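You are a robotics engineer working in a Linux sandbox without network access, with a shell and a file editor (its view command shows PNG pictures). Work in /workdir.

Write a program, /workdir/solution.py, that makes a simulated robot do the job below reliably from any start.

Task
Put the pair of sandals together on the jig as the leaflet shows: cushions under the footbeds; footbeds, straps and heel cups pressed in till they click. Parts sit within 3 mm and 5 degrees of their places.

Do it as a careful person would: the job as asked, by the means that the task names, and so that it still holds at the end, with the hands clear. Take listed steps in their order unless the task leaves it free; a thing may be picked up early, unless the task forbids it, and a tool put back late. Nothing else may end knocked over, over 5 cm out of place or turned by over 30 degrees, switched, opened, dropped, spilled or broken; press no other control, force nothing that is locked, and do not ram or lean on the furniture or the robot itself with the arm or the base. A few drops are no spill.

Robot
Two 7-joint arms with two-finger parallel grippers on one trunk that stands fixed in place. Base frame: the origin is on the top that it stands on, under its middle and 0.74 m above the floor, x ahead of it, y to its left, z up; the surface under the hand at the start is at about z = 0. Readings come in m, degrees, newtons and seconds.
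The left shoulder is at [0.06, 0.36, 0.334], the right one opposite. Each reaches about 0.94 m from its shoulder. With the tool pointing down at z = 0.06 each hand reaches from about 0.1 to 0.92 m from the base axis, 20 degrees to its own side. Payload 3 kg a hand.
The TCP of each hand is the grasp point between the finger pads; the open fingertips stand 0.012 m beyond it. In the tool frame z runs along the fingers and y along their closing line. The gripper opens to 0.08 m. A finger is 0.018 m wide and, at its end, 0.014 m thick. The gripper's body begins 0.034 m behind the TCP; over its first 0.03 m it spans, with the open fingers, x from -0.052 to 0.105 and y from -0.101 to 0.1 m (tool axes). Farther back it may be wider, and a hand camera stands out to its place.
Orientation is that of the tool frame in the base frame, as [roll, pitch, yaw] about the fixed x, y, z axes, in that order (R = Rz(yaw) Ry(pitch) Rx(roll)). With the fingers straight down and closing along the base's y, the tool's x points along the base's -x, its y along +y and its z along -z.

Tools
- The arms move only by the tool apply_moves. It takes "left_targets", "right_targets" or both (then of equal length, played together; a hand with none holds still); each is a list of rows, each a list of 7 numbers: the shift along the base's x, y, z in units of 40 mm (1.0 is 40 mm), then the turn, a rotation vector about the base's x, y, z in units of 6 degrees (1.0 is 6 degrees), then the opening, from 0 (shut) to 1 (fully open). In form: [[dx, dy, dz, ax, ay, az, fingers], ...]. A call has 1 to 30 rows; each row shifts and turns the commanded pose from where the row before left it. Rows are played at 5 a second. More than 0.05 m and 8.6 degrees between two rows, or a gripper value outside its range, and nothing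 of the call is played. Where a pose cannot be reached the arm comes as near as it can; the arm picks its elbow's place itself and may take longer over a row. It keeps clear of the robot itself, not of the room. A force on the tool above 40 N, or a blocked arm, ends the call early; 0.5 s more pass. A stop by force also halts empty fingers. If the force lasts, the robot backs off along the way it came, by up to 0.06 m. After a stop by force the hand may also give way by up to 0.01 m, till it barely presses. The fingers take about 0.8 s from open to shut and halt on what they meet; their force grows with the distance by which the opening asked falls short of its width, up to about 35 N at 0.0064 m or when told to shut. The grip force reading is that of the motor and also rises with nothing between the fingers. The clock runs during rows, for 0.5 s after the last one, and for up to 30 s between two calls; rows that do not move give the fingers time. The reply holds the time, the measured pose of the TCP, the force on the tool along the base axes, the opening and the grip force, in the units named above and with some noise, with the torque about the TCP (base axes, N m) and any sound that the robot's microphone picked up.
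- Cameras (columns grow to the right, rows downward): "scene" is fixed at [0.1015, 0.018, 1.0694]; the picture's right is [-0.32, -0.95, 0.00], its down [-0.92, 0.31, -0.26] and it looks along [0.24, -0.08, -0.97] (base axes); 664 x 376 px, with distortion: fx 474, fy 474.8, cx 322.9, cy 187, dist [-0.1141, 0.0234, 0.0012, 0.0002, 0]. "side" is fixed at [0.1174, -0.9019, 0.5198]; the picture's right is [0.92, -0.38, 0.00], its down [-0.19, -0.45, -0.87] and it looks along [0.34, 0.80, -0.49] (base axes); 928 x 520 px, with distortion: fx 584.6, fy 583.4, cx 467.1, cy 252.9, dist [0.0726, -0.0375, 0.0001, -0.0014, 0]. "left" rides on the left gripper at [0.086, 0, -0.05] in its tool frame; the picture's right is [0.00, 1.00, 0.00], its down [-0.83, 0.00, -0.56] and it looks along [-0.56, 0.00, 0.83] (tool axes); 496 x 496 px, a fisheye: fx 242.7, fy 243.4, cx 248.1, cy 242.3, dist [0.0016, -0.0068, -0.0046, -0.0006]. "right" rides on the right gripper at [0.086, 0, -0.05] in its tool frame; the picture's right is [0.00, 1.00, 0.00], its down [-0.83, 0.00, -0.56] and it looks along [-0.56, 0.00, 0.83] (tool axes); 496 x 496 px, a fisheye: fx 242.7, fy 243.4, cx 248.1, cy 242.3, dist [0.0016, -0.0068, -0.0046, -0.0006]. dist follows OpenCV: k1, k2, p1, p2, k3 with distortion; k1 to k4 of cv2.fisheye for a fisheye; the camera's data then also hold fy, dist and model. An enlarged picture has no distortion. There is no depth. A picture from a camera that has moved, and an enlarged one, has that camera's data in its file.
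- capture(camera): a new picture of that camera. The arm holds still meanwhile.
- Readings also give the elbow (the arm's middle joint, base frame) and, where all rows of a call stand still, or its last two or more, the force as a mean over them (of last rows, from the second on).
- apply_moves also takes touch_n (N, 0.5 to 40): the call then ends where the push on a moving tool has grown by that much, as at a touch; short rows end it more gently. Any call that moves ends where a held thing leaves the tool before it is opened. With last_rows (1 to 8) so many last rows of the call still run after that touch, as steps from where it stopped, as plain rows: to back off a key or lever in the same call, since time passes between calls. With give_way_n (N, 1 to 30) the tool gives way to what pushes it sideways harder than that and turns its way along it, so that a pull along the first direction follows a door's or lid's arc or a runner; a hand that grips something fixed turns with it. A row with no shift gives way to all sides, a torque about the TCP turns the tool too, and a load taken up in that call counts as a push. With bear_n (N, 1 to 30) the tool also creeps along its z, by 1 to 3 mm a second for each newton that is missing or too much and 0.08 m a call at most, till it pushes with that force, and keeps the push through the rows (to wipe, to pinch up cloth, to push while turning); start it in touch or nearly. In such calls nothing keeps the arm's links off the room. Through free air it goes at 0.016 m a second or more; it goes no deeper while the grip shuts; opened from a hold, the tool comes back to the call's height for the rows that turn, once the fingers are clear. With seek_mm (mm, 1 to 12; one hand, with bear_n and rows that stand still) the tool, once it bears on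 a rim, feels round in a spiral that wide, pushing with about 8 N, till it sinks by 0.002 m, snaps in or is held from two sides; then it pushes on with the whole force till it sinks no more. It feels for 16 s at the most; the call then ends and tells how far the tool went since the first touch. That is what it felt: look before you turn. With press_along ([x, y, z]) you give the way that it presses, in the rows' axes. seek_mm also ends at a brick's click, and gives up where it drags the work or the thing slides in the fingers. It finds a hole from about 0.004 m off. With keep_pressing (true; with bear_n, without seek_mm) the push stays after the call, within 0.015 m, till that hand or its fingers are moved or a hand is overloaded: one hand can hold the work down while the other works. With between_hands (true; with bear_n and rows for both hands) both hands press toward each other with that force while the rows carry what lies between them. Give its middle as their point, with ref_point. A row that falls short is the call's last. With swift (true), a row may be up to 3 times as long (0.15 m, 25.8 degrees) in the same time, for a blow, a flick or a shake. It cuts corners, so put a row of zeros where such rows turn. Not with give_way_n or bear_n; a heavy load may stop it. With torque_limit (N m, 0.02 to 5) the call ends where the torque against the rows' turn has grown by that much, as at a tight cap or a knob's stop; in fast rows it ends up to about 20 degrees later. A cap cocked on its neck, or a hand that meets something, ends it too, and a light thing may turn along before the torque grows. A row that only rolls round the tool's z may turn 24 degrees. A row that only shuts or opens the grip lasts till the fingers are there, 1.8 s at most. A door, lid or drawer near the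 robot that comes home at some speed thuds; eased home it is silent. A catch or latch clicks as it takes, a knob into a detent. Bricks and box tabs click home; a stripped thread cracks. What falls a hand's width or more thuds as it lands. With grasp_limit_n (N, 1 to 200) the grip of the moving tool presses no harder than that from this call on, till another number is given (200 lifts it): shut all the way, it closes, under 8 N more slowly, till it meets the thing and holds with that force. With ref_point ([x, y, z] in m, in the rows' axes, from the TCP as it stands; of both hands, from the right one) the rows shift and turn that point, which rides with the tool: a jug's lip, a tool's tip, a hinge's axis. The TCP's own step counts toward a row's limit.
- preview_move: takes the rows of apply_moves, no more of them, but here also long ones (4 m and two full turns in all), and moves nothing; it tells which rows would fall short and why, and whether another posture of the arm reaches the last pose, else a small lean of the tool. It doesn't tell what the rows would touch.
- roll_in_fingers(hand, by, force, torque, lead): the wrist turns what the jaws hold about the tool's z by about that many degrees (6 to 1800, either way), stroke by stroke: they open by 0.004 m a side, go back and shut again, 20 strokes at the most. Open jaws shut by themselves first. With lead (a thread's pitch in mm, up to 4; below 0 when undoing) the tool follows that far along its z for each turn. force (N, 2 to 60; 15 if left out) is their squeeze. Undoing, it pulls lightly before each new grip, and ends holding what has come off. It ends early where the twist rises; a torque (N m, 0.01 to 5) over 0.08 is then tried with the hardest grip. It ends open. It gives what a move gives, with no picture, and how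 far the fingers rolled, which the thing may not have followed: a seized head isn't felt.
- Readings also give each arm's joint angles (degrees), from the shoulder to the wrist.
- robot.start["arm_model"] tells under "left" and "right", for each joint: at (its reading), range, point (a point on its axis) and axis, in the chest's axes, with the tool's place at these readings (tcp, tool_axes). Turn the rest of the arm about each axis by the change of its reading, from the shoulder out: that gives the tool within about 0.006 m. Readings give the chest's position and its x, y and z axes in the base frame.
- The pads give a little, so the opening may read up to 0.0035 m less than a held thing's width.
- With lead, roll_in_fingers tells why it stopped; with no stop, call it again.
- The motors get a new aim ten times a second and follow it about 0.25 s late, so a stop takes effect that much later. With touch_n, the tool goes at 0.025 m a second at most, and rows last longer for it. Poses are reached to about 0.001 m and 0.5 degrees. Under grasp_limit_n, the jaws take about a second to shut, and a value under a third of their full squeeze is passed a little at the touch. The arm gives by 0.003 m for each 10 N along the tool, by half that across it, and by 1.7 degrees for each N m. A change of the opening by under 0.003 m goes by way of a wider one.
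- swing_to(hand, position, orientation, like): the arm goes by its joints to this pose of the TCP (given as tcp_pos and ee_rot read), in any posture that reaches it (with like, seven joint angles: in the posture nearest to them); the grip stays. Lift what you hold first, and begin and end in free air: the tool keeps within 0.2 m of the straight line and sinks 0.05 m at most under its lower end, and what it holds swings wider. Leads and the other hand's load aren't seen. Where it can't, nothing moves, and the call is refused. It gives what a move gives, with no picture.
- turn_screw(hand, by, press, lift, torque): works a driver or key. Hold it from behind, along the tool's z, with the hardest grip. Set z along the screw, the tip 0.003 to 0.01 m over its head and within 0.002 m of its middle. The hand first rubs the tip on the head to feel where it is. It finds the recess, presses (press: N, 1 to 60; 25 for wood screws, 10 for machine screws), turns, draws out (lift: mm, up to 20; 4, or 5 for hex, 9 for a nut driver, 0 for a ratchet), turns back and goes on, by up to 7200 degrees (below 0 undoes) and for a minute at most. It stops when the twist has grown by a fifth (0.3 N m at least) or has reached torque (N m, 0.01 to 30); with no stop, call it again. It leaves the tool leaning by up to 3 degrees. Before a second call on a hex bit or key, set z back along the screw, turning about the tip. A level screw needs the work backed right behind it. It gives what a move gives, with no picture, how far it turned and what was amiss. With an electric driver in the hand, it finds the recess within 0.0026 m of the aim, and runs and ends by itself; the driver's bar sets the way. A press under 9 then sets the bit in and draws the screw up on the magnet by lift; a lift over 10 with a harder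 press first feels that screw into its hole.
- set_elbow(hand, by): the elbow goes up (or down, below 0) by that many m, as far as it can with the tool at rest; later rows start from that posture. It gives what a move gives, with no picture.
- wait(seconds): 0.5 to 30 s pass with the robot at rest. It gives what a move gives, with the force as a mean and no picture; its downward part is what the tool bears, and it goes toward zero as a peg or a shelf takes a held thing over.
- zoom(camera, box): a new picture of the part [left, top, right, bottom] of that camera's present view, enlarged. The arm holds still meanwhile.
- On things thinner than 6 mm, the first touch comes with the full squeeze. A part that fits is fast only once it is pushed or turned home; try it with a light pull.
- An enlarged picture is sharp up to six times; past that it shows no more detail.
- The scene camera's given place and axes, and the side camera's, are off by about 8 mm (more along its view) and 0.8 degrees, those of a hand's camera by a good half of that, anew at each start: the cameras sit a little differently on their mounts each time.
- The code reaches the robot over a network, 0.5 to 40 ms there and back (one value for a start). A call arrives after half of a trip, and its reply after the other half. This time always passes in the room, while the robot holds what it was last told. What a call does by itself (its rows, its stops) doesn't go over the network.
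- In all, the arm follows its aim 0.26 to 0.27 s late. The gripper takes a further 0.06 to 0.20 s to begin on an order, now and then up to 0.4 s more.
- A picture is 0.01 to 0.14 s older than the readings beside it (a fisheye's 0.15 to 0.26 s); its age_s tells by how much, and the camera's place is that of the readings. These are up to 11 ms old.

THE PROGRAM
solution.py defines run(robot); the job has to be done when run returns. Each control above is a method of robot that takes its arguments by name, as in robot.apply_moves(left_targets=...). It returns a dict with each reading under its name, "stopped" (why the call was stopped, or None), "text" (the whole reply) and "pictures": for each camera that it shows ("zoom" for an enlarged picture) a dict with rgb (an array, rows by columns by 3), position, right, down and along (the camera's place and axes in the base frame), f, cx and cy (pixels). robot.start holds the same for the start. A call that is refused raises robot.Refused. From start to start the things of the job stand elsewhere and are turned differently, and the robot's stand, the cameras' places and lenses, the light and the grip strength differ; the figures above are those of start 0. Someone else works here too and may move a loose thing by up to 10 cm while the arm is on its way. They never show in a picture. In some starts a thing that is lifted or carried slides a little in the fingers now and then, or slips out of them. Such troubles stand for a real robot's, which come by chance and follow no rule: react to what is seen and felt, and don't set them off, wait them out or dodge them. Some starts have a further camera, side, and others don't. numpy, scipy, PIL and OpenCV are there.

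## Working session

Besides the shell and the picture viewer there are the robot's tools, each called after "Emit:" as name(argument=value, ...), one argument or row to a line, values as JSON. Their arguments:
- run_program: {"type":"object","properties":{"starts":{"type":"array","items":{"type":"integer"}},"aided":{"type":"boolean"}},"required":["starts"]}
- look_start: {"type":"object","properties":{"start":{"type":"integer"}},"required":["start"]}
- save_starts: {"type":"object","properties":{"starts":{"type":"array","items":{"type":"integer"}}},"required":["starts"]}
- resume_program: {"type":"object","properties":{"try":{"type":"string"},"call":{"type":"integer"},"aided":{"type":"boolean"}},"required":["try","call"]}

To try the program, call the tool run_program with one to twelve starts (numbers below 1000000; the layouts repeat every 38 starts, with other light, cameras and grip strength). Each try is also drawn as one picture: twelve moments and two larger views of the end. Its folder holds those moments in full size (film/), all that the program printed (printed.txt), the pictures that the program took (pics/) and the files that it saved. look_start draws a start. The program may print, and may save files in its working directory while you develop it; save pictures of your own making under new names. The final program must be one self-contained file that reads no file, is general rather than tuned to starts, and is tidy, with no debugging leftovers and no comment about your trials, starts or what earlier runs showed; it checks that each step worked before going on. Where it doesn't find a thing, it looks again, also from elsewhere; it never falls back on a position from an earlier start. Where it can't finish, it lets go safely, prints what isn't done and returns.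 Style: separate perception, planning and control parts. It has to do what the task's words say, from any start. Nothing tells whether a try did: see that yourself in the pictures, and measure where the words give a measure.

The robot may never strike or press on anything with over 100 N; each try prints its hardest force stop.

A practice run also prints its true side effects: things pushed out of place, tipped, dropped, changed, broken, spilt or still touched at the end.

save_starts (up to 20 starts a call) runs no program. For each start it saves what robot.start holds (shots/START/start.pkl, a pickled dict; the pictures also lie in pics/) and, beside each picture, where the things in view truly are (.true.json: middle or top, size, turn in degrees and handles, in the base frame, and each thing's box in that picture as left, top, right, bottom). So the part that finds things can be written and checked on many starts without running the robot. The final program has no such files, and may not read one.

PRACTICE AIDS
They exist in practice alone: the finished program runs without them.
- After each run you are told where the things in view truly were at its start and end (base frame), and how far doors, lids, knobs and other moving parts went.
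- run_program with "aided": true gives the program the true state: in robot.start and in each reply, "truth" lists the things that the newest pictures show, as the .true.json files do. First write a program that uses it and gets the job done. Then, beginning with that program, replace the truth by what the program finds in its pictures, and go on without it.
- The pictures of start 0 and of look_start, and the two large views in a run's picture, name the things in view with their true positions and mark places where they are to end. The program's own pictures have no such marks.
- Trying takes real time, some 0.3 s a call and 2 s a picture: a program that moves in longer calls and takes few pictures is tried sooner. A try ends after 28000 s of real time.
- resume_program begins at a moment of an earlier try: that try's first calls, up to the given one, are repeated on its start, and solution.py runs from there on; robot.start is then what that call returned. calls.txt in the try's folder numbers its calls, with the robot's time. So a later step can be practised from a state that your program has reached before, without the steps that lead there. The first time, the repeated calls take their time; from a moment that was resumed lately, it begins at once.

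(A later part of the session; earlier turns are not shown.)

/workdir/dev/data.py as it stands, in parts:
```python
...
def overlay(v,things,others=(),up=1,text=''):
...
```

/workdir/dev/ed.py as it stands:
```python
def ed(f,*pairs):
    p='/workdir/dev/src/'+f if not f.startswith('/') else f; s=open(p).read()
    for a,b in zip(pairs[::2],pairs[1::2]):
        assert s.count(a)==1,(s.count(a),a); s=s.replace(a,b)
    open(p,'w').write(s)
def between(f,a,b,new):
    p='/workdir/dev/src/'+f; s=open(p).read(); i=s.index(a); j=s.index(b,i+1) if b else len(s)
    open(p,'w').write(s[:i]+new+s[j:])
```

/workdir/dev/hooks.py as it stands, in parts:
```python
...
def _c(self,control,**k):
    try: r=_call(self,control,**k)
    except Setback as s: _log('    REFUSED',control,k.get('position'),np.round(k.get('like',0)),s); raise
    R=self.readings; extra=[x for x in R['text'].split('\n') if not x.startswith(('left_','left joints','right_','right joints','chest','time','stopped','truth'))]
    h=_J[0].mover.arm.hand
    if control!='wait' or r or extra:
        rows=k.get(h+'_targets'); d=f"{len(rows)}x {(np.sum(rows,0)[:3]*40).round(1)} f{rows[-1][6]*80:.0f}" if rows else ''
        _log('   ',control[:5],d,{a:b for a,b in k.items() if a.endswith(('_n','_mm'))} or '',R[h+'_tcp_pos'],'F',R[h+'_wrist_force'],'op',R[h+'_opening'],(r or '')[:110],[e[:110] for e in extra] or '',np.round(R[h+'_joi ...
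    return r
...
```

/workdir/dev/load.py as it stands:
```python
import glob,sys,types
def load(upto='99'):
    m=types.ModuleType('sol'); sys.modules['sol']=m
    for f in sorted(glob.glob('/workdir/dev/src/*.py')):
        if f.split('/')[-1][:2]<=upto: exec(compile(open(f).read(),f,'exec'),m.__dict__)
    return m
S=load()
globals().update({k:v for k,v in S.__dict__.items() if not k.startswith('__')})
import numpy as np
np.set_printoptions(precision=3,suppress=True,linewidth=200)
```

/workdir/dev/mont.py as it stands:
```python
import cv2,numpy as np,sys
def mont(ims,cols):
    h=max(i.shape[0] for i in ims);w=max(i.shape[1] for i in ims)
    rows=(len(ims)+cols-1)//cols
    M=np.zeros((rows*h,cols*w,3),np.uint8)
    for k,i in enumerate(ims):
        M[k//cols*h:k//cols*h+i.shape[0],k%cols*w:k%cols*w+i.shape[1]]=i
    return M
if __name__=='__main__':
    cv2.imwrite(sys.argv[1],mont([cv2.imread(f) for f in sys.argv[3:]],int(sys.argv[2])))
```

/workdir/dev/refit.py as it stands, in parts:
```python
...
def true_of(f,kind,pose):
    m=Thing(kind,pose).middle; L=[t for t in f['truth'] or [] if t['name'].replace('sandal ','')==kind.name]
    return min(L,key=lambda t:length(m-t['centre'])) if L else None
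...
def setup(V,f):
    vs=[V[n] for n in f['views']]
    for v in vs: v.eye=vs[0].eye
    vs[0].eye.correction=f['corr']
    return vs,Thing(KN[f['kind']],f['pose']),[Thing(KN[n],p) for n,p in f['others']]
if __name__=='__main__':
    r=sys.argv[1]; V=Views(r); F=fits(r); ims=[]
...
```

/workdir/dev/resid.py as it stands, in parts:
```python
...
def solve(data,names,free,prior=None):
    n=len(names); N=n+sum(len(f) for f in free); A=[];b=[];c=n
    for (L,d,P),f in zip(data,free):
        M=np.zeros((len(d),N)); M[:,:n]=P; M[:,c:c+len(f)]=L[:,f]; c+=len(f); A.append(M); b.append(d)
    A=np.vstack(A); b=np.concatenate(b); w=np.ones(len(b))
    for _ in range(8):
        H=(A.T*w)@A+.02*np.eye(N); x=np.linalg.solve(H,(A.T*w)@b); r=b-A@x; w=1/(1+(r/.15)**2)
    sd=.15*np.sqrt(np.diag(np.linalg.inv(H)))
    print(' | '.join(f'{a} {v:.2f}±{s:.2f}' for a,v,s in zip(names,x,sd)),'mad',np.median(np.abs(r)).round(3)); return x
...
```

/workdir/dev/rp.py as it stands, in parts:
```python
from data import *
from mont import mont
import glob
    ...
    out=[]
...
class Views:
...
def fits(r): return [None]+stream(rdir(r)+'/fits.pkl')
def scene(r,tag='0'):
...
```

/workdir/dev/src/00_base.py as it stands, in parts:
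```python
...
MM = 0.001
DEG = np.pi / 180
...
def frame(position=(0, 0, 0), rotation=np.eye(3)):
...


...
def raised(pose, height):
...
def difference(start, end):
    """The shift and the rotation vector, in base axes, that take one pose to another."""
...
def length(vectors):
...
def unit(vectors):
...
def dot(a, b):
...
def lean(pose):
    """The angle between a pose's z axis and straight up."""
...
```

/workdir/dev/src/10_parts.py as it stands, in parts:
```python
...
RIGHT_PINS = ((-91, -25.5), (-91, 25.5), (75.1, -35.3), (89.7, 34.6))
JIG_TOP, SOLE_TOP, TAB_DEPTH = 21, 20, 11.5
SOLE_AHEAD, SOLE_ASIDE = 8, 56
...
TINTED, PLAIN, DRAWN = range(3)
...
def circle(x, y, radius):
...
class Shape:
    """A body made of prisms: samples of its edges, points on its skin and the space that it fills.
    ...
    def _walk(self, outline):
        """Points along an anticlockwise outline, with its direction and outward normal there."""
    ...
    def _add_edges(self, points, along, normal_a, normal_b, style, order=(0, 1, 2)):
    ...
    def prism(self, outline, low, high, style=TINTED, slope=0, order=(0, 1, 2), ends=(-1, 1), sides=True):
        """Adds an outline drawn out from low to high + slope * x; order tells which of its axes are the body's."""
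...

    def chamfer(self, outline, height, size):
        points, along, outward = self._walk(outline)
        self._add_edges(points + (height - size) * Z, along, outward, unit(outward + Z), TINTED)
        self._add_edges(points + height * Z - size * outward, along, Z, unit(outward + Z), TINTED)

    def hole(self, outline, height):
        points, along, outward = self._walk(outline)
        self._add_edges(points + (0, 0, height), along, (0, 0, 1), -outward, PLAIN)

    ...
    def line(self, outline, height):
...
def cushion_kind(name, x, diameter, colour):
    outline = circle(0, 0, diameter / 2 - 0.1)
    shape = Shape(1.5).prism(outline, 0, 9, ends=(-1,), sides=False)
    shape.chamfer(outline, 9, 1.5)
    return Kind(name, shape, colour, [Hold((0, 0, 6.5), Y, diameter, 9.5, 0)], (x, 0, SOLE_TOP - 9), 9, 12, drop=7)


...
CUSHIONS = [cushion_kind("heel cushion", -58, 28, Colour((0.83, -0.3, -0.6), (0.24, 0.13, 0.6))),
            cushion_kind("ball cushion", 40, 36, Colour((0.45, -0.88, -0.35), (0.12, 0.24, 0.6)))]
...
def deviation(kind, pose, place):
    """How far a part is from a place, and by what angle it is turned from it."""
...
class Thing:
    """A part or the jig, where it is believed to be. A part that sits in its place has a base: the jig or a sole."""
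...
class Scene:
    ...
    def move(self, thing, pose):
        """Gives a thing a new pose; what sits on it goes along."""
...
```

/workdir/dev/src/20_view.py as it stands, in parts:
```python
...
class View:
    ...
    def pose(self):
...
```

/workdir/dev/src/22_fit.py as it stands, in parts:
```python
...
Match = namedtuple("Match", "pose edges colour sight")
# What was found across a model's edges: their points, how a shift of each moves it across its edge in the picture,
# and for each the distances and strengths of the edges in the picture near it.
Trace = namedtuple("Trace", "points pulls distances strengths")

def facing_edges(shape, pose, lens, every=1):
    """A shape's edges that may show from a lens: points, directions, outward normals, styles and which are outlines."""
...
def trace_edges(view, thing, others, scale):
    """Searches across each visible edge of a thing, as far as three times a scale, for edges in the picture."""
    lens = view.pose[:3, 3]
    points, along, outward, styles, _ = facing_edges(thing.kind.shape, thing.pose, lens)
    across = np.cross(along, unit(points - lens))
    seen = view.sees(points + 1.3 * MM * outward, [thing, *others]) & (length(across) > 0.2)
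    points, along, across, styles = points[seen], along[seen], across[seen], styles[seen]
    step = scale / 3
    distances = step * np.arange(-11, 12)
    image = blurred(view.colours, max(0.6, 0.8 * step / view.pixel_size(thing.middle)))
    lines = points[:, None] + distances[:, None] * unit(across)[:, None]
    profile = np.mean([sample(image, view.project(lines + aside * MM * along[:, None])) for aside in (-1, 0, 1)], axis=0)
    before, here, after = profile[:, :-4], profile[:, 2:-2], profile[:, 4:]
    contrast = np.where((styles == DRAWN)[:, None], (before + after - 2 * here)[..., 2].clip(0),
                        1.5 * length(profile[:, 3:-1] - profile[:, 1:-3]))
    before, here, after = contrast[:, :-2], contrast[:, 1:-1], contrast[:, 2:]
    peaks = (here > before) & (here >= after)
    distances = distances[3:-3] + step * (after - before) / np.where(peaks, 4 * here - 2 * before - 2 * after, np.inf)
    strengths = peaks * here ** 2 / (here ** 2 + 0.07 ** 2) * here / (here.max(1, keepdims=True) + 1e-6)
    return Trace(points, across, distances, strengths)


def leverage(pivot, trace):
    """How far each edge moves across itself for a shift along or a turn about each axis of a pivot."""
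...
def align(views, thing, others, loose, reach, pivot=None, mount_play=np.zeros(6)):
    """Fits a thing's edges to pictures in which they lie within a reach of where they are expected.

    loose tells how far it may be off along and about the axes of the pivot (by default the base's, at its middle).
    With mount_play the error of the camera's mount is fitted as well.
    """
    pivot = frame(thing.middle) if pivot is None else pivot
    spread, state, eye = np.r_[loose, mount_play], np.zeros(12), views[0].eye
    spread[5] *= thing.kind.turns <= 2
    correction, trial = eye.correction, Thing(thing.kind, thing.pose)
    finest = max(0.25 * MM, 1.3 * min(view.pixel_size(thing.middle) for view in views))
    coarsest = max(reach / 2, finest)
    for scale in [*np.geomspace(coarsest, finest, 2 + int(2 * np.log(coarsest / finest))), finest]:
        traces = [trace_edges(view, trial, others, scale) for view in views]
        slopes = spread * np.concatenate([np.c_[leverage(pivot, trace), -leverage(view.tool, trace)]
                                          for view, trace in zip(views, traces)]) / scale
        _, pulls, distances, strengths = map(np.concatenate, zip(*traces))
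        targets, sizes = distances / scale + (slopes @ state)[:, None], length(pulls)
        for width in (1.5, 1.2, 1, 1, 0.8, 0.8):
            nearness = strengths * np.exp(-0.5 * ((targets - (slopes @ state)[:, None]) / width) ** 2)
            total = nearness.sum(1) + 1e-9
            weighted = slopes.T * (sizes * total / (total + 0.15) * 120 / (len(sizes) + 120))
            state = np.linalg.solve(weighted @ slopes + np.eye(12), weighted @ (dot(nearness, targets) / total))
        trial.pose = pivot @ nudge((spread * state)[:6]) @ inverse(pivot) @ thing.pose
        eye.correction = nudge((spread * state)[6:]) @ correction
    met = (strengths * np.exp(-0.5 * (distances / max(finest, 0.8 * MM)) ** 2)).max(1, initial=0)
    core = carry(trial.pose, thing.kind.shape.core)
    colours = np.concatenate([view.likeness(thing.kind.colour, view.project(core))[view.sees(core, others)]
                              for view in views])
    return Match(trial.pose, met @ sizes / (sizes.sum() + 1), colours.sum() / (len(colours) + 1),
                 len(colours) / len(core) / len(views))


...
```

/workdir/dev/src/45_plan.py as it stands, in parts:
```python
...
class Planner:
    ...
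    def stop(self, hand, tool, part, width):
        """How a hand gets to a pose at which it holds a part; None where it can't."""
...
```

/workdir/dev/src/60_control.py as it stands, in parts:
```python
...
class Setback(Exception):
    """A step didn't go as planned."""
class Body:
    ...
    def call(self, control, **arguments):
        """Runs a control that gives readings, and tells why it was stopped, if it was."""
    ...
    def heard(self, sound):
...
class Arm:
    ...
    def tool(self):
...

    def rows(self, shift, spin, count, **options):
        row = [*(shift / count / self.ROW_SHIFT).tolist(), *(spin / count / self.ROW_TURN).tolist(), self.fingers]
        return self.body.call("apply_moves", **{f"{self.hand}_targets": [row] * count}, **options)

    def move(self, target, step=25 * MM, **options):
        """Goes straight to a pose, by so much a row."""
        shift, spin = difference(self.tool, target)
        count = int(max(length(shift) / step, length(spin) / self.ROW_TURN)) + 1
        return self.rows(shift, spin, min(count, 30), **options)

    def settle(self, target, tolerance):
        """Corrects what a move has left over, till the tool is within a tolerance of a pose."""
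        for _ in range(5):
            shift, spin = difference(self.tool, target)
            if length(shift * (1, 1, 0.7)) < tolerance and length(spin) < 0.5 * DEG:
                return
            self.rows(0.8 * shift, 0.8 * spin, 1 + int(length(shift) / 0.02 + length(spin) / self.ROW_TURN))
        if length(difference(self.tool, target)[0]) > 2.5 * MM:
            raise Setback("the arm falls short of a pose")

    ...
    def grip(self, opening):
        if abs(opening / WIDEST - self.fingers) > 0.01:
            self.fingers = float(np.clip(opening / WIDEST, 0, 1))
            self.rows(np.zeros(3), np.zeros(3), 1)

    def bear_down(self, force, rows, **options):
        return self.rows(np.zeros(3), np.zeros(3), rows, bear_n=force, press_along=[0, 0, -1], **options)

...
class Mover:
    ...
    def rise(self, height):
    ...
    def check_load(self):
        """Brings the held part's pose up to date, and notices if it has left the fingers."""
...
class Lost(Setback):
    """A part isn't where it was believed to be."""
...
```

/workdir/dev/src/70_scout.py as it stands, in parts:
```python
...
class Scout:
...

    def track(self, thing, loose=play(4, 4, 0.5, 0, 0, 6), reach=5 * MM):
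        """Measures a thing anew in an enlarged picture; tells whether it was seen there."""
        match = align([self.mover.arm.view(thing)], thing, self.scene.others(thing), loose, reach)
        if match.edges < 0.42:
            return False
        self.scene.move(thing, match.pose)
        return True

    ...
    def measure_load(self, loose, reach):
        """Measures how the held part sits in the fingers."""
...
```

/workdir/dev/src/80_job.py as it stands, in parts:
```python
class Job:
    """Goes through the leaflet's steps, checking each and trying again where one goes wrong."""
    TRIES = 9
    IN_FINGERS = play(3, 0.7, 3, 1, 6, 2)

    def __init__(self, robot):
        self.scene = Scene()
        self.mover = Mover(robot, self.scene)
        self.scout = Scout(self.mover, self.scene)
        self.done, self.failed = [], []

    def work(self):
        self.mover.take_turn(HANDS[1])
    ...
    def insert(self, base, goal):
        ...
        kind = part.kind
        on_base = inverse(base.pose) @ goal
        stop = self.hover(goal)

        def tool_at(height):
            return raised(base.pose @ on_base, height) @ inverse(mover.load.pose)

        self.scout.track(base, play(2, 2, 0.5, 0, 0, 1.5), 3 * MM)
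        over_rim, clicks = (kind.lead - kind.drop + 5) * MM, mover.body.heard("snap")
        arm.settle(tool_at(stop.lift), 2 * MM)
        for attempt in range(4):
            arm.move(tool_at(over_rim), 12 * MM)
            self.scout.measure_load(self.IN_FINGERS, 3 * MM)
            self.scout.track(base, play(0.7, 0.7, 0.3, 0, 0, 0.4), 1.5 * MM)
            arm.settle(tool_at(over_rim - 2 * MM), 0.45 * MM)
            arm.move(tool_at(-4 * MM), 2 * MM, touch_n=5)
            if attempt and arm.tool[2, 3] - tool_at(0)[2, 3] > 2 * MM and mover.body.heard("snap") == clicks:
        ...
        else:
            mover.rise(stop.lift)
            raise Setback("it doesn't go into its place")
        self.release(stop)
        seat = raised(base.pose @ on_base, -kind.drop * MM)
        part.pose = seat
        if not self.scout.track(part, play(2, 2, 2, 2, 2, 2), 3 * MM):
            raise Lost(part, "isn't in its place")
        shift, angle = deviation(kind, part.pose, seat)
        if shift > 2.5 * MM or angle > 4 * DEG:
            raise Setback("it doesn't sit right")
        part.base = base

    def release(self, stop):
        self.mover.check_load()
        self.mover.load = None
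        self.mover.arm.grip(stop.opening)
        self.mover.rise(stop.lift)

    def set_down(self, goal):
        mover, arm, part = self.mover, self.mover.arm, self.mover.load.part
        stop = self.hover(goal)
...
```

```bash
cd /workdir/dev; python - <<'E'
from ed import *
ed('10_parts.py',
"""    def chamfer(self, outline, height, size):
        points, along, outward = self._walk(outline)
        self._add_edges(points + (height - size) * Z, along, outward, unit(outward + Z), TINTED)
        self._add_edges(points + height * Z - size * outward, along, Z, unit(outward + Z), TINTED)
""","""    def chamfer(self, outline, height, width, depth):
        points, along, outward = self._walk(outline)
        slant = unit(depth * outward + width * Z)
        self._add_edges(points + (height - depth) * Z, along, outward, slant, TINTED)
        self._add_edges(points + height * Z - width * outward, along, Z, slant, TINTED)
""","diameter / 2 - 0.1","diameter / 2","chamfer(outline, 9, 1.5)","chamfer(outline, 8.8, 1.1, 1.8)",
"JIG_TOP, SOLE_TOP, TAB_DEPTH = 21, 20, 11.5","JIG_TOP, SOLE_TOP, TAB_DEPTH = 20.7, 20.5, 11.5")
ed('22_fit.py',
"""# What was found across a model's edges: their points, how a shift of each moves it across its edge in the picture,
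# and for each the distances and strengths of the edges in the picture near it.
Trace = namedtuple("Trace", "points pulls distances strengths")""",
"""# What was found across a model's edges: their points, how a shift of each moves it across its edge in the picture,
# how it moves when blur swells the outline, and the distances and strengths of the edges in the picture near it.
Trace = namedtuple("Trace", "points pulls swells distances strengths")""",
"styles, _ = facing_edges(thing","styles, outline = facing_edges(thing",
"""    points, along, across, styles = points[seen]""","""    swells = (outline * np.sign(dot(across, outward)))[seen]
    points, along, across, styles = points[seen]""",
"Trace(points, across, distances","Trace(points, across, swells, distances",
"np.r_[loose, mount_play], np.zeros(12)","np.r_[loose, mount_play, 0.2 * MM], np.zeros(13)",
"-leverage(view.tool, trace)]","-leverage(view.tool, trace), trace.swells]",
"_, pulls, distances, strengths","_, pulls, _, distances, strengths","np.eye(12)","np.eye(13)","state)[6:])","state)[6:12])")
ed('60_control.py',
"""    def rows(self, shift, spin, count, **options):
        row = [*(shift / count / self.ROW_SHIFT).tolist(), *(spin / count / self.ROW_TURN).tolist(), self.fingers]
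        return self.body.call("apply_moves", **{f"{self.hand}_targets": [row] * count}, **options)
""","""    def rows(self, shift=np.zeros(3), spin=np.zeros(3), count=1):
        return [[*(shift / count / self.ROW_SHIFT).tolist(), *(spin / count / self.ROW_TURN).tolist(), self.fingers]] * count

    def play(self, rows, **options):
        return self.body.call("apply_moves", **{f"{self.hand}_targets": rows}, **options)
""",
"return self.rows(shift, spin, min(count, 30), **options)","""return self.play(self.rows(shift, spin, min(count, 30)), **options)

    def plunge(self, entry, depth, force):
        \"\"\"Goes to a pose in one row, which strays the least, and then slowly further down till it touches.\"\"\"
        rows = self.rows(*difference(self.tool, entry)) + self.rows(-depth * Z, count=1 + int(depth / (1.5 * MM)))
        return self.play(rows, touch_n=force)""",
"for _ in range(5):\n            shift","for _ in range(8):\n            shift",
"length(shift * (1, 1, 0.7)) < tolerance and length(spin) < 0.5 * DEG","length(shift * (1, 1, 0.4)) < tolerance and length(spin) < 0.5 * DEG",
"self.rows(0.8 * shift, 0.8 * spin, 1 + int(length(shift) / 0.02 + length(spin) / self.ROW_TURN))","self.move(target, 12 * MM)",
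"self.rows(np.zeros(3), np.zeros(3), 1)","self.play(self.rows())",
"self.rows(np.zeros(3), np.zeros(3), rows, bear_n","self.play(self.rows(count=rows), bear_n")
ed('70_scout.py',
"""    def track(self, thing, loose=play(4, 4, 0.5, 0, 0, 6), reach=5 * MM):
        \"\"\"Measures a thing anew in an enlarged picture; tells whether it was seen there.\"\"\"
        match = align([self.mover.arm.view(thing)], thing,""",
"""    def track(self, thing, loose=play(4, 4, 0.5, 0, 0, 6), reach=5 * MM, earlier=()):
        \"\"\"Measures a thing anew in an enlarged picture, and any earlier ones; tells whether it was seen there.\"\"\"
        match = align([self.mover.arm.view(thing), *earlier], thing,""")
between('80_job.py',"        over_rim, clicks =","        shift, angle = deviation(kind, part.pose, seat)",
"""        rim, clicks = (kind.lead - kind.drop) * MM, mover.body.heard("snap")
        arm.settle(tool_at(stop.lift), 2 * MM)
        for ahead, aside in self.PECKS:
            arm.move(tool_at(rim + 5 * MM), 12 * MM)
            self.scout.measure_load(self.IN_FINGERS, 3 * MM)
            self.scout.track(base, play(0.7, 0.7, 0.3, 0, 0, 0.4), 1.5 * MM)
            offset = frame(MM * (aside * arm.tool[:3, 1] + ahead * np.cross(Z, arm.tool[:3, 1])))
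            arm.settle(offset @ tool_at(rim + 2 * MM), 0.55 * MM)
            arm.plunge(offset @ tool_at(rim - 2 * MM), rim + 2 * MM, 5)
            sunk = arm.tool[2, 3] - tool_at(0)[2, 3] < (1 if kind.drop else 2) * MM
            if sunk and kind.clicks and mover.body.heard("snap") == clicks:
                arm.bear_down(14, 8)
            if mover.body.heard("snap") > clicks or (sunk and not kind.clicks):
                break
            mover.check_load()
        else:
            mover.rise(stop.lift)
            raise Setback("it doesn't go into its place")
        seat = raised(base.pose @ on_base, -kind.drop * MM)
        near = self.release(stop)
        part.pose = seat
        if not self.scout.track(part, play(2, 2, 2, 2, 2, 2), 3 * MM, [near]):
            raise Lost(part, "isn't in its place")
""")
ed('80_job.py',"""    IN_FINGERS = play(3, 0.7, 3, 1, 6, 2)
""","""    IN_FINGERS = play(1.5, 0.5, 3, 0.7, 5, 2)
    PECKS = ((0, 0), (0.7, 0), (-0.7, 0), (0, 0.7), (0, -0.7), (1.5, 0), (-1.5, 0), (2.3, 0), (-2.3, 0))
""",
"""        self.mover.check_load()
        self.mover.load = None
        self.mover.arm.grip(stop.opening)
        self.mover.rise(stop.lift)
""","""        self.mover.check_load()
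        part, self.mover.load = self.mover.load.part, None
        self.mover.arm.grip(stop.opening)
        view = self.mover.arm.view(part)
        self.mover.rise(stop.lift)
        return view
""")
ed('/workdir/dev/hooks.py',"'stopped','truth'))","'stopped','truth','stops so far'))",
"(r or '')[:110]","(r or '').replace('stopped in ','').replace('the force on the tool changed by as much as was asked','TOUCH').split('; the comm')[0][:150]")
E
./build.sh; python refit.py 021_start3 cushion load; python refit.py 021_start11 cushion load
```

```text
1863 ../solution.py
23 measure_load heel cushion e0.90 old [0.7 1.3 0.5] yaw 0.0 tilt 0.3/3 new [ 3.   2.2 -0.8] yaw 0.0 tilt 2.3/3
24 measure_load heel cushion e0.91 old [0.2 0.4 1.5] yaw 0.0 tilt 1.2/3 new [-1.1  3.2 -0.3] yaw 0.0 tilt 2.1/3
26 measure_load heel cushion e0.88 old [-0.2  0.2  1.4] yaw 0.0 tilt 0.5/3 new [-1.6  3.1 -0.5] yaw 0.0 tilt 2.9/3
31 measure_load heel cushion e0.91 old [-0.2 -0.2  1.5] yaw 0.0 tilt 1.3/0 new [-3.1  1.4 -0.8] yaw 0.0 tilt 1.6/0
32 measure_load heel cushion e0.92 old [-1.5  0.1 -0.3] yaw 0.0 tilt 2.5/1 new [-2.9 -0.  -0.8] yaw 0.0 tilt 2.5/1
34 measure_load heel cushion e0.86 old [-0.7 -0.6 -0.3] yaw 0.0 tilt 0.6/1 new [ 6.4 -0.5  4.5] yaw 0.0 tilt 0.8/1
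23 measure_load heel cushion e0.92 old [ 0.1 -0.3  1.9] yaw -0.0 tilt 2.0/0 new [-0.1  3.1 -0.5] yaw -0.0 tilt 1.9/0
24 measure_load heel cushion e0.93 old [ 0.3 -0.3  1.9] yaw -0.0 tilt 1.0/2 new [-1.7  2.8 -0.7] yaw -0.0 tilt 3.6/2
26 measure_load heel cushion e0.88 old [ 0.6 -0.3  1.4] yaw -0.0 tilt 0.2/3 new [ 4.1 -6.8  5.6] yaw -0.0 tilt 2.5/3
28 measure_load heel cushion e0.92 old [ 0.5 -0.8  1.4] yaw -0.0 tilt 1.6/5 new [-1.4  2.3 -1. ] yaw -0.0 tilt 6.4/5
33 measure_load ball cushion e0.89 old [ 0.1 -0.2  0.9] yaw 0.0 tilt 0.7/0 new [ 1.9  0.6 -0.2] yaw 0.0 tilt 1.1/0
34 measure_load ball cushion e0.93 old [0.  1.8 2.6] yaw 0.0 tilt 2.5/1 new [-1.5 -1.   0.4] yaw 0.0 tilt 0.7/1
36 measure_load ball cushion e0.93 old [0.6 2.1 2.1] yaw 0.0 tilt 0.5/3 new [-1.4 -0.9 -0.1] yaw 0.0 tilt 3.1/3
41 measure_load ball cushion e0.86 old [ 0.2  0.4 -0.3] yaw -0.0 tilt 2.6/0 new [ 1.   0.2 -1.5] yaw -0.0 tilt 9.0/0
42 measure_load ball cushion e0.90 old [-0.4  0.  -0.4] yaw -0.0 tilt 0.7/3 new [-1.1 -0.4 -1.8] yaw -0.0 tilt 5.5/3
44 measure_load ball cushion e0.93 old [1.5 1.3 1.9] yaw -0.0 tilt 6.3/2 new [1.4 1.3 3.6] yaw -0.0 tilt 0.9/2
46 measure_load ball cushion e0.95 old [1.2 1.1 1.5] yaw -0.0 tilt 4.6/2 new [2.6 2.  5.9] yaw -0.0 tilt 2.8/2
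48 measure_load ball cushion e0.85 old [0.1 0.8 1.4] yaw -0.0 tilt 4.1/1 new [0.1 0.7 2.8] yaw 0.0 tilt 6.2/1
```

Emit:
run_program(
  starts=[11,3,1,2],
  aided=true,
)

```text
start 11: the program ran to its end; ended at 376 s after 319 calls; force stops 0; side effects: none; picture: runs/022_start11/film.png
truly, at the start (base frame, m): sandal jig middle [0.335, -0.14, 0.016], turned -90.0 degrees; left sandal sole middle [0.313, 0.03, 0.014], turned 1.0 degrees; heel cushion middle [0.31, 0.235, 0.005], turned 11.0 degrees; ball cushion middle [0.432, 0.254, 0.005], turned 76.0 degrees; right sandal sole middle [0.352, -0.315, 0.014], turned 4.0 degrees; heel cushion middle [0.57, -0.496, 0.005], turned 147.0 degrees; ball cushion middle [0.323, -0.517, 0.005], turned 136.0 degrees; left footbed middle [0.267, 0.148, 0.004], turned -8.0 degrees; toe strap middle [0.504, 0.166, 0.022], turned 101.0 degrees; instep strap middle [0.454, 0.083, 0.028], turned -12.0 degrees; ankle strap middle [0.495, -0.014, 0.032], turned -5.0 degrees; heel cup middle [0.414, 0.172, 0.026], turned 31.0 degrees; right footbed middle [0.328, -0.43, 0.004], turned 2.0 degrees; toe strap middle [0.129, -0.157, 0.022], turned 5.0 degrees; instep strap middle [0.588, -0.413, 0.028], turned -16.0 degrees; ankle strap middle [0.492, -0.136, 0.032], turned 27.0 degrees
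truly, at the end (base frame, m): sandal jig middle [0.335, -0.14, 0.016], turned -90.0 degrees; left sandal sole middle [0.344, -0.084, 0.035], turned 0.0 degrees; heel cushion middle [0.286, -0.086, 0.042], turned 43.0 degrees; ball cushion middle [0.432, 0.254, 0.005], turned 76.0 degrees; right sandal sole middle [0.343, -0.195, 0.035], turned 0.0 degrees; heel cushion middle [0.57, -0.496, 0.005], turned 147.0 degrees; ball cushion middle [0.323, -0.517, 0.005], turned 136.0 degrees; left footbed middle [0.267, 0.148, 0.004], turned -8.0 degrees; toe strap middle [0.504, 0.166, 0.022], turned 101.0 degrees; instep strap middle [0.454, 0.083, 0.028], turned -12.0 degrees; ankle strap middle [0.495, -0.014, 0.032], turned -5.0 degrees; heel cup middle [0.414, 0.172, 0.026], turned 31.0 degrees; right footbed middle [0.328, -0.43, 0.004], turned 2.0 degrees; toe strap middle [0.129, -0.157, 0.022], turned 5.0 degrees; instep strap middle [0.588, -0.413, 0.028], turned -16.0 degrees; ankle strap middle [0.492, -0.136, 0.032], turned 27.0 degrees
heel cushion: it doesn't sit right
heel cushion: none was found that a hand can take
heel cushion: none was found that a hand can take
heel cushion: none was found that a hand can take
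heel cushion: none was found that a hand can take
heel cushion: none was found that a hand can take
heel cushion: none was found that a hand can take
heel cushion: none was found that a hand can take
heel cushion: none was found that a hand can take
Giving up: the heel cushion couldn't be put in
Not done: heel cushion (left sandal), ball cushion (left sandal), heel cushion (right sandal), ball cushion (right sandal), left footbed (left sandal), right footbed (right sandal), toe strap (left sandal), toe strap (right sandal), instep strap (left sandal), instep strap (right sandal), ankle strap (left sandal), ankle strap (right sandal), heel cup (left sandal), heel cup (right sandal)

start 3: the program ran to its end; ended at 411 s after 371 calls; force stops 2, the hardest at 42 N; side effects: sp heelpad left is still touched; picture: runs/022_start3/film.png
truly, at the start (base frame, m): sandal jig middle [0.335, 0.01, 0.016], turned -90.0 degrees; left sandal sole middle [0.326, 0.189, 0.014], turned -2.0 degrees; heel cushion middle [0.56, 0.335, 0.005], turned 90.0 degrees; ball cushion middle [0.06, 0.145, 0.005], turned -5.0 degrees; right sandal sole middle [0.322, -0.161, 0.014], turned 1.0 degrees; heel cushion middle [0.473, -0.363, 0.005], turned 51.0 degrees; ball cushion middle [0.413, -0.352, 0.005], turned 71.0 degrees; left footbed middle [0.325, 0.282, 0.004], turned 0.0 degrees; toe strap middle [0.141, 0.212, 0.022], turned -26.0 degrees; instep strap middle [0.345, 0.366, 0.028], turned -44.0 degrees; ankle strap middle [0.491, 0.129, 0.032], turned 7.0 degrees; heel cup middle [0.498, 0.372, 0.026], turned -79.0 degrees; right footbed middle [0.39, -0.267, 0.004], turned 1.0 degrees; toe strap middle [0.557, -0.242, 0.022], turned 74.0 degrees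; instep strap middle [0.483, -0.095, 0.028], turned 174.0 degrees; ankle strap middle [0.495, 0.006, 0.032], turned 15.0 degrees
truly, at the end (base frame, m): sandal jig middle [0.335, 0.01, 0.016], turned -90.0 degrees; left sandal sole middle [0.343, 0.066, 0.035], turned -1.0 degrees; heel cushion middle [0.442, -0.361, 0.616], turned 41.0 degrees; ball cushion middle [0.06, 0.145, 0.005], turned -5.0 degrees; right sandal sole middle [0.343, -0.046, 0.035], turned 0.0 degrees; heel cushion middle [0.286, 0.067, 0.036], turned 168.0 degrees; ball cushion middle [0.413, -0.352, 0.005], turned 71.0 degrees; left footbed middle [0.325, 0.282, 0.004], turned 0.0 degrees; toe strap middle [0.141, 0.212, 0.022], turned -26.0 degrees; instep strap middle [0.345, 0.366, 0.028], turned -44.0 degrees; ankle strap middle [0.491, 0.129, 0.032], turned 7.0 degrees; heel cup middle [0.498, 0.372, 0.026], turned -79.0 degrees; right footbed middle [0.39, -0.267, 0.004], turned 1.0 degrees; toe strap middle [0.557, -0.242, 0.022], turned 74.0 degrees; instep strap middle [0.483, -0.095, 0.028], turned 174.0 degrees; ankle strap middle [0.495, 0.006, 0.032], turned 15.0 degrees
right sole: the right sole slipped out of the fingers
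heel cushion: it doesn't sit right
heel cushion: as it sits in the fingers it can't be put down there
heel cushion: the arm falls short of a pose
heel cushion: there is no free place for the heel cushion
heel cushion: there is no free place for the heel cushion
heel cushion: there is no free place for the heel cushion
heel cushion: there is no free place for the heel cushion
heel cushion: there is no free place for the heel cushion
Giving up: the heel cushion couldn't be put in
Not done: heel cushion (left sandal), ball cushion (left sandal), heel cushion (right sandal), ball cushion (right sandal), left footbed (left sandal), right footbed (right sandal), toe strap (left sandal), toe strap (right sandal), instep strap (left sandal), instep strap (right sandal), ankle strap (left sandal), ankle strap (right sandal), heel cup (left sandal), heel cup (right sandal)

start 1: the program ran to its end; ended at 86 s after 68 calls; force stops 0; side effects: none; picture: runs/022_start1/film.png
truly, at the start (base frame, m): sandal jig middle [0.335, -0.39, 0.016], turned -90.0 degrees; left sandal sole middle [0.333, -0.214, 0.014], turned -1.0 degrees; heel cushion middle [0.258, -0.055, 0.005], turned -15.0 degrees; ball cushion middle [0.503, -0.05, 0.005], turned -38.0 degrees; right sandal sole middle [0.285, -0.575, 0.014], turned 5.0 degrees; heel cushion middle [0.354, -0.762, 0.005], turned -133.0 degrees; ball cushion middle [0.141, -0.672, 0.005], turned -12.0 degrees; left footbed middle [0.335, -0.122, 0.004], turned 0.0 degrees; toe strap middle [0.501, 0.013, 0.022], turned -101.0 degrees; instep strap middle [0.426, -0.061, 0.028], turned 92.0 degrees; ankle strap middle [0.489, -0.296, 0.032], turned 13.0 degrees; heel cup middle [0.517, -0.12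, 0.026], turned 24.0 degrees; right footbed middle [0.465, -0.707, 0.004], turned 95.0 degrees; toe strap middle [0.278, -0.738, 0.022], turned 1.0 degrees; instep strap middle [0.495, -0.565, 0.028], turned -11.0 degrees; ankle strap middle [0.437, -0.56, 0.032], turned 8.0 degrees
truly, at the end (base frame, m): sandal jig middle [0.335, -0.39, 0.016], turned -90.0 degrees; left sandal sole middle [0.333, -0.214, 0.014], turned -1.0 degrees; heel cushion middle [0.258, -0.055, 0.005], turned -15.0 degrees; ball cushion middle [0.503, -0.05, 0.005], turned -38.0 degrees; right sandal sole middle [0.285, -0.575, 0.014], turned 5.0 degrees; heel cushion middle [0.354, -0.762, 0.005], turned -133.0 degrees; ball cushion middle [0.141, -0.672, 0.005], turned -12.0 degrees; left footbed middle [0.335, -0.122, 0.004], turned 0.0 degrees; toe strap middle [0.501, 0.013, 0.022], turned -101.0 degrees; instep strap middle [0.426, -0.061, 0.028], turned 92.0 degrees; ankle strap middle [0.489, -0.296, 0.032], turned 13.0 degrees; heel cup middle [0.517, -0.12, 0.026], turned 24.0 degrees; right footbed middle [0.465, -0.707, 0.004], turned 95.0 degrees; toe strap middle [0.278, -0.738, 0.022], turned 1.0 degrees; instep strap middle [0.495, -0.565, 0.028], turned -11.0 degrees; ankle strap middle [0.437, -0.56, 0.032], turned 8.0 degrees
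Giving up: a swing ended early (stopped (left hand): the arm was blocked; the commanded pose is now the measured one)
Not done: left sole (left sandal), right sole (right sandal), heel cushion (left sandal), ball cushion (left sandal), heel cushion (right sandal), ball cushion (right sandal), left footbed (left sandal), right footbed (right sandal), toe strap (left sandal), toe strap (right sandal), instep strap (left sandal), instep strap (right sandal), ankle strap (left sandal), ankle strap (right sandal), heel cup (left sandal), heel cup (right sandal)

start 2: the program ran to its end; ended at 423 s after 385 calls; force stops 2, the hardest at 43 N; side effects: sp heelpad right is still touched; picture: runs/022_start2/film.png
truly, at the start (base frame, m): sandal jig middle [0.285, -0.19, 0.016], turned -90.0 degrees; left sandal sole middle [0.278, -0.017, 0.014], turned -3.0 degrees; heel cushion middle [0.404, 0.185, 0.005], turned 35.0 degrees; ball cushion middle [0.145, 0.069, 0.005], turned 120.0 degrees; right sandal sole middle [0.238, -0.359, 0.014], turned 0.0 degrees; heel cushion middle [0.463, -0.478, 0.005], turned 53.0 degrees; ball cushion middle [0.279, -0.569, 0.005], turned -101.0 degrees; left footbed middle [0.276, 0.082, 0.004], turned 0.0 degrees; toe strap middle [0.435, 0.097, 0.022], turned -173.0 degrees; instep strap middle [0.513, 0.161, 0.028], turned 60.0 degrees; ankle strap middle [0.456, -0.18, 0.032], turned -9.0 degrees; heel cup middle [0.309, 0.159, 0.026], turned -35.0 degrees; right footbed middle [0.261, -0.49, 0.004], turned 0.0 degrees; toe strap middle [0.542, -0.404, 0.022], turned 18.0 degrees; instep strap middle [0.441, -0.339, 0.028], turned -10.0 degrees; ankle strap middle [0.445, -0.253, 0.032], turned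 3.0 degrees
truly, at the end (base frame, m): sandal jig middle [0.286, -0.19, 0.016], turned -90.0 degrees; left sandal sole middle [0.295, -0.133, 0.035], turned -1.0 degrees; heel cushion middle [0.238, -0.13, 0.036], turned -83.0 degrees; ball cushion middle [0.145, 0.069, 0.005], turned 120.0 degrees; right sandal sole middle [0.293, -0.245, 0.035], turned 0.0 degrees; heel cushion middle [0.443, -0.36, 0.616], turned 61.0 degrees; ball cushion middle [0.279, -0.569, 0.005], turned -101.0 degrees; left footbed middle [0.276, 0.082, 0.004], turned 0.0 degrees; toe strap middle [0.435, 0.097, 0.022], turned -173.0 degrees; instep strap middle [0.513, 0.161, 0.028], turned 60.0 degrees; ankle strap middle [0.456, -0.18, 0.032], turned -9.0 degrees; heel cup middle [0.309, 0.159, 0.026], turned -35.0 degrees; right footbed middle [0.261, -0.49, 0.004], turned 0.0 degrees; toe strap middle [0.542, -0.404, 0.022], turned 18.0 degrees; instep strap middle [0.441, -0.339, 0.028], turned -10.0 degrees; ankle strap middle [0.445, -0.253, 0.032], turned 3.0 degrees
left sole: the left sole slipped out of the fingers
left sole: the left sole isn't where it was
right sole: the right sole slipped out of the fingers
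right sole: the right sole slipped out of the fingers
heel cushion: it doesn't sit right
heel cushion: the arm falls short of a pose
heel cushion: there is no free place for the heel cushion
heel cushion: there is no free place for the heel cushion
heel cushion: there is no free place for the heel cushion
heel cushion: there is no free place for the heel cushion
heel cushion: there is no free place for the heel cushion
heel cushion: there is no free place for the heel cushion
heel cushion: there is no free place for the heel cushion
Giving up: the heel cushion couldn't be put in
Not done: heel cushion (left sandal), ball cushion (left sandal), heel cushion (right sandal), ball cushion (right sandal), left footbed (left sandal), right footbed (right sandal), toe strap (left sandal), toe strap (right sandal), instep strap (left sandal), instep strap (right sandal), ankle strap (left sandal), ankle strap (right sandal), heel cup (left sandal), heel cup (right sandal)
```

```bash
cd /workdir/dev; python - <<'E'
from ed import *
between('10_parts.py',"    def chamfer(self","    def hole(self",
"""    def chamfer(self, outline, height, up, size):
        points, along, outward = self._walk(outline)
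        self._add_edges(points + height * Z - size * up, along, outward, unit(outward + up), TINTED)
        self._add_edges(points + height * Z - size * outward, along, up, unit(outward + up), TINTED)

""")
ed('10_parts.py',"ends=(-1,), sides=False)\n    shape.chamfer(outline, 8.8, 1.1, 1.8)","ends=(), sides=False)\n    shape.chamfer(outline, 0, -Z, 1.5)\n    shape.chamfer(outline, 9, Z, 1.5)")
E
cat > t1.py <<'E'
from resid import *
import load
D=[]
for r in ('021_start11','021_start3','022_start11','022_start3','022_start2'):
    V=Views(r)
    for n,f in enumerate(fits(r)):
        if not f or 'cushion' not in f['kind'] or f['who']!='measure_load': continue
        vs,t,o=setup(V,f); T=true_of(f,t.kind,t.pose)
        if T['tilt']>3: continue
        t.pose=frame(np.array(T['centre'])-(0,0,.0045)); D.append((r,n,vs,t,o,T))
print(len(D))
def mk(dia,c,dr):
    o=circle(0,0,dia/2+dr); s=Shape(1.5).prism(o,0,9,ends=(),sides=False); s.chamfer(o,0,-Z,c); s.chamfer(o,9,Z,c); return s
for c,dr in product((1.2,1.35,1.5),(0,-.1)):
    CUSHIONS[0].shape=mk(28,c,dr); CUSHIONS[1].shape=mk(36,c,dr); E=[];ims=[]
    for r,n,vs,t,o,T in D:
        m=align(vs,t,o,play(2,2,2,2,4,2),1.5*MM,vs[0].tool@frame((0,0,.01))); e=(Thing(t.kind,m.pose).middle-t.middle)/MM; ray=unit(t.middle-vs[0].pose[:3,3])
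        E.append((e@ray,e@vs[0].tool[:3,1],e@np.cross(ray,vs[0].tool[:3,1]),lean(m.pose)/DEG-T['tilt'],m.edges)); ims.append(overlay(vs[0],[Thing(t.kind,m.pose)],o,up=2))
    E=np.array(E); print(c,dr,np.median(E,0),E.std(0),E[:,0].round(1))
    if (c,dr)==(1.35,0): cv2.imwrite('/workdir/pics/m1.png',np.hstack([ims[1],ims[4]])[100:850])
E
python t1.py; tail -22 /workdir/runs/022_start1/dev.txt | cut -c1-200
```

```text
36
1.2 0 [-1.48  0.02  0.66  0.46  0.91] [1.63 0.4  0.53 2.84 0.03] [-1.5 -0.6 -0.5 -1.  -1.6 -1.8 -0.8 -0.6 -4.6 -4.5 -2.2 -1.3 -1.8 -1.6 -1.5 -1.3 -1.6 -1.2 -0.7 -0.4 -1.4 -0.8 -1.5 -1.4 -2.2 -1.5 -1.9 -1.7 -3.6 -5.5 -1.  -0.9 -1.6 -0.6 -6.7 -6.8]
1.2 -0.1 [-1.93  0.02  0.63  0.43  0.91] [1.72 0.4  0.53 2.89 0.03] [-1.9 -0.8 -0.9 -1.5 -1.9 -2.3 -1.3 -1.  -4.9 -5.2 -2.7 -1.7 -1.9 -2.  -1.9 -1.8 -1.9 -1.9 -1.1 -0.7 -1.7 -1.3 -2.  -1.8 -2.6 -2.  -2.7 -2.4 -4.4 -6.1 -1.4 -1.3 -2.  -1.3 -7.5 -7.6]
1.35 0 [-1.9   0.02  0.68  0.38  0.89] [1.69 0.4  0.52 3.14 0.03] [-2.2 -0.9 -1.  -1.  -1.9 -1.8 -0.9 -0.7 -5.1 -3.6 -2.  -1.8 -2.  -1.4 -1.9 -1.9 -2.2 -2.  -1.1 -0.6 -1.9 -1.1 -1.5 -2.  -2.7 -2.1 -2.  -1.8 -4.1 -6.2 -1.7 -1.5 -2.  -0.9 -7.2 -7.6]
1.35 -0.1 [-2.29  0.01  0.65  0.46  0.89] [1.73 0.4  0.51 3.15 0.03] [-2.2 -1.3 -1.5 -1.5 -2.1 -2.2 -1.5 -1.  -5.4 -2.5 -2.7 -2.2 -2.5 -2.  -2.5 -2.5 -2.7 -2.3 -1.6 -1.3 -2.3 -1.3 -1.9 -2.3 -2.7 -2.5 -2.9 -2.5 -5.  -6.6 -2.1 -1.8 -2.4 -1.8 -8.1 -8.3]
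1.5 0 [-2.06  0.01  0.69  0.38  0.87] [1.79 0.41 0.51 4.   0.04] [-2.1 -1.3 -1.4 -1.3 -2.  -1.8 -1.3 -0.9 -5.  -3.6 -1.4 -2.1 -2.3 -2.  -2.6 -2.5 -2.8 -2.3 -1.4 -1.  -2.  -1.5 -1.8 -2.3 -3.1 -2.3 -2.3 -1.8 -5.  -7.2 -1.9 -2.  -2.4 -1.3 -7.3 -8.7]
1.5 -0.1 [-2.48 -0.02  0.68  0.27  0.87] [1.8  0.4  0.51 3.94 0.04] [-2.7 -1.8 -2.  -1.6 -2.2 -2.  -1.9 -1.3 -5.2 -2.2 -2.  -2.6 -2.6 -2.4 -2.9 -2.8 -3.3 -2.8 -2.3 -1.8 -2.5 -1.6 -2.3 -2.7 -2.7 -2.4 -3.  -2.6 -5.6 -6.9 -2.3 -2.3 -2.7 -2.  -8.5 -9.3]
   29.2     swing   [0.4198, -0.5358, 0.4229] F [-0.4, -0.7, 0.1] op 0.0801   [ -24.  -34.    5.  140.  -18.   67. -103.]
   31.4     apply 2x [-40.   0.   0.] f80  [0.382, -0.5367, 0.4231] F [1.1, -0.2, -0.1] op 0.0801   
   33.7     apply 3x [40. 40.  0.] f80  [0.4224, -0.4959, 0.423] F [0.9, 0.5, -0.5] op 0.0801   
   37.6     swing   [0.4197, 0.0638, 0.4223] F [-0.1, -0.5, 0.7] op 0.0801   [ 50.  10.   4.  91. -12.  96. -35.]
   40.1     apply 2x [-40.   0.   0.] f80  [0.3802, 0.0644, 0.4214] F [-0.7, -0.2, -0.2] op 0.0801   
   42.3     apply 3x [ 40. -40.   0.] f80  [0.4193, 0.0245, 0.4234] F [0.3, 0.0, -0.2] op 0.0801   
   43.3 calibrate 
   51.2     swing   [0.4386, -0.3605, 0.6271] F [-0.4, 0.6, -1.3] op 0.0801   [  0. -25.  -0. 100.  -0. 105.   0.]
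   52.5     swing   [0.5409, 0.2206, 0.5742] F [-0.1, 0.6, -0.4] op 0.08   [14. -8.  2. 92. -0. 96.  5.]
   54.7     swing   [0.3927, -0.321, 0.2366] F [0.6, 0.0, -0.4] op 0.08   [61. 45.  4. 65. -3. 70. 21.]
   60.9     swing   [0.3849, -0.3249, 0.2101] F [0.4, -0.1, 0.2] op 0.08   [  62.   46.    4.   67.   -3.   67. -159.]
   65.0     swing   [0.2707, -0.2949, 0.2916] F [0.7, 0.0, -0.4] op 0.08   [ 77.  27.  -6.  87.   3.  66. -64.]
   69.0     swing   [0.2797, -0.3989, 0.4157] F [0.1, 0.1, 0.0] op 0.08   [  53.   45.   42.   53.  -38.   76. -148.]
   70.4     swing   [0.2517, -0.381, 0.2103] F [0.6, -0.1, -0.3] op 0.08   [  45.   63.   59.   61.  -51.   79. -176.]
   78.3     swing   [0.2912, -0.3866, 0.237] F [0.1, -0.1, 0.0] op 0.08   [ 62.  55.  22.  51. -18.  77.  79.]
   79.3   #1 calibrate jig e0.67 c0.67 s1.00 d [ 3.5 -3.4  0.   0.   0.  -0. ] TRUE-err [ 0.3  0.3 -0.1] yaw 0.0 tilt 0.0/0 [-6.1  2.8  0.6  0.2 -0.3  0.5]
   79.3 calibrate 
   83.2     swing   [0.5842, 0.1296, 0.3916] F [0.0, -0.5, -0.7] op 0.08 stopped (left hand): the arm was blocked ['the left wrist leant on something, up to 89 N', 'hardest press of base, trunk or arm
   83.2 SETBACK in calibrate : a swing ended early (stopped (left hand): the arm was blocked; the commanded pose is now the measured one)
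   83.2 wind_up 
   85.5     swing   [0.4383, 0.3607, 0.6274] F [0.0, -0.6, -0.6] op 0.08  ['hardest press of base, trunk or arm so far: 46 N'] [  1. -25.  -0. 100.  -0. 105.   0.]
   85.5 END real 71 cpu 10
```

View /workdir/runs/022_start1/film.png

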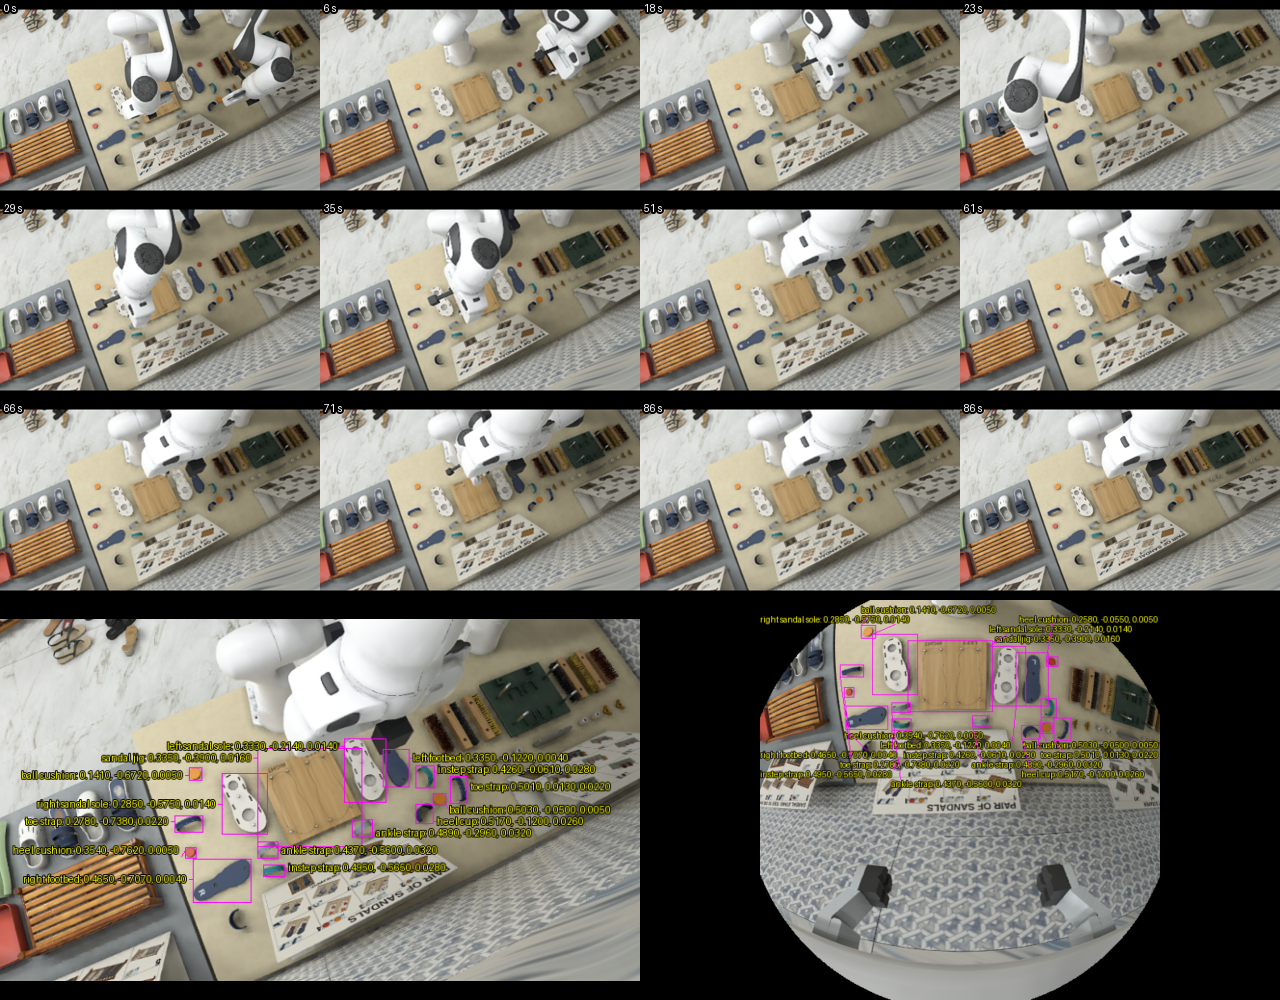

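```bash
cd /workdir/dev; grep leant /workdir/runs/022_start1/dev.txt; cat > smap.py <<'E'
from rp import *
import sys
def smap(r,tag='end',K=500):
    ch,sc=scene(r,tag); im=np.full((int(1.2*K),int(2.2*K),3),255,np.uint8)
    def px(p): return np.c_[(1.1-p[:,1])*K,(1.0-p[:,0])*K].astype(int)
    for u in px(sc.bare[::2]): cv2.circle(im,tuple(map(int,u)),1,(235,235,235),-1)
    P=sc.obstacles[np.argsort(sc.obstacles[:,2])]; C=cv2.applyColorMap((np.clip(P[:,2]/.33,0,1)*255).astype(np.uint8)[:,None],cv2.COLORMAP_JET)[:,0]
    for u,c,p in zip(px(P),C,P): cv2.circle(im,tuple(map(int,u)),1,(0,0,0) if p[2]>1 else tuple(map(int,c)),-1)
    for t in sc.things:
        for u in px(t.sparse_skin): cv2.circle(im,tuple(map(int,u)),1,(200,0,200),-1)
    for x in np.arange(0,1.01,.1): cv2.line(im,(0,int((1-x)*K)),(15,int((1-x)*K)),0); cv2.putText(im,f'{x:.1f}',(16,int((1-x)*K)+4),0,.35,0)
    for y in np.arange(-1,1.01,.2): cv2.putText(im,f'|{y:.1f}',(int((1.1-y)*K),im.shape[0]-4),0,.35,0)
    cv2.putText(im,str(r),(60,20),0,.6,0); return im
if __name__=='__main__':
    ims=[smap(r,K=450) for r in sys.argv[1:]]; ims+=[ims[0]*0]*(len(ims)%2)
    cv2.imwrite('/workdir/pics/m1.png',np.vstack([np.hstack(ims[i:i+2]) for i in range(0,len(ims),2)]))
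E
cp /workdir/pics/m1.png /workdir/pics/m2.png; python smap.py 1 2 3 11
```

```text
   83.2     swing   [0.5842, 0.1296, 0.3916] F [0.0, -0.5, -0.7] op 0.08 stopped (left hand): the arm was blocked ['the left wrist leant on something, up to 89 N', 'hardest press of base, trunk or arm so far: 46 N'] [ 16.  22.   7.  77.   3. 108.  29.]
```

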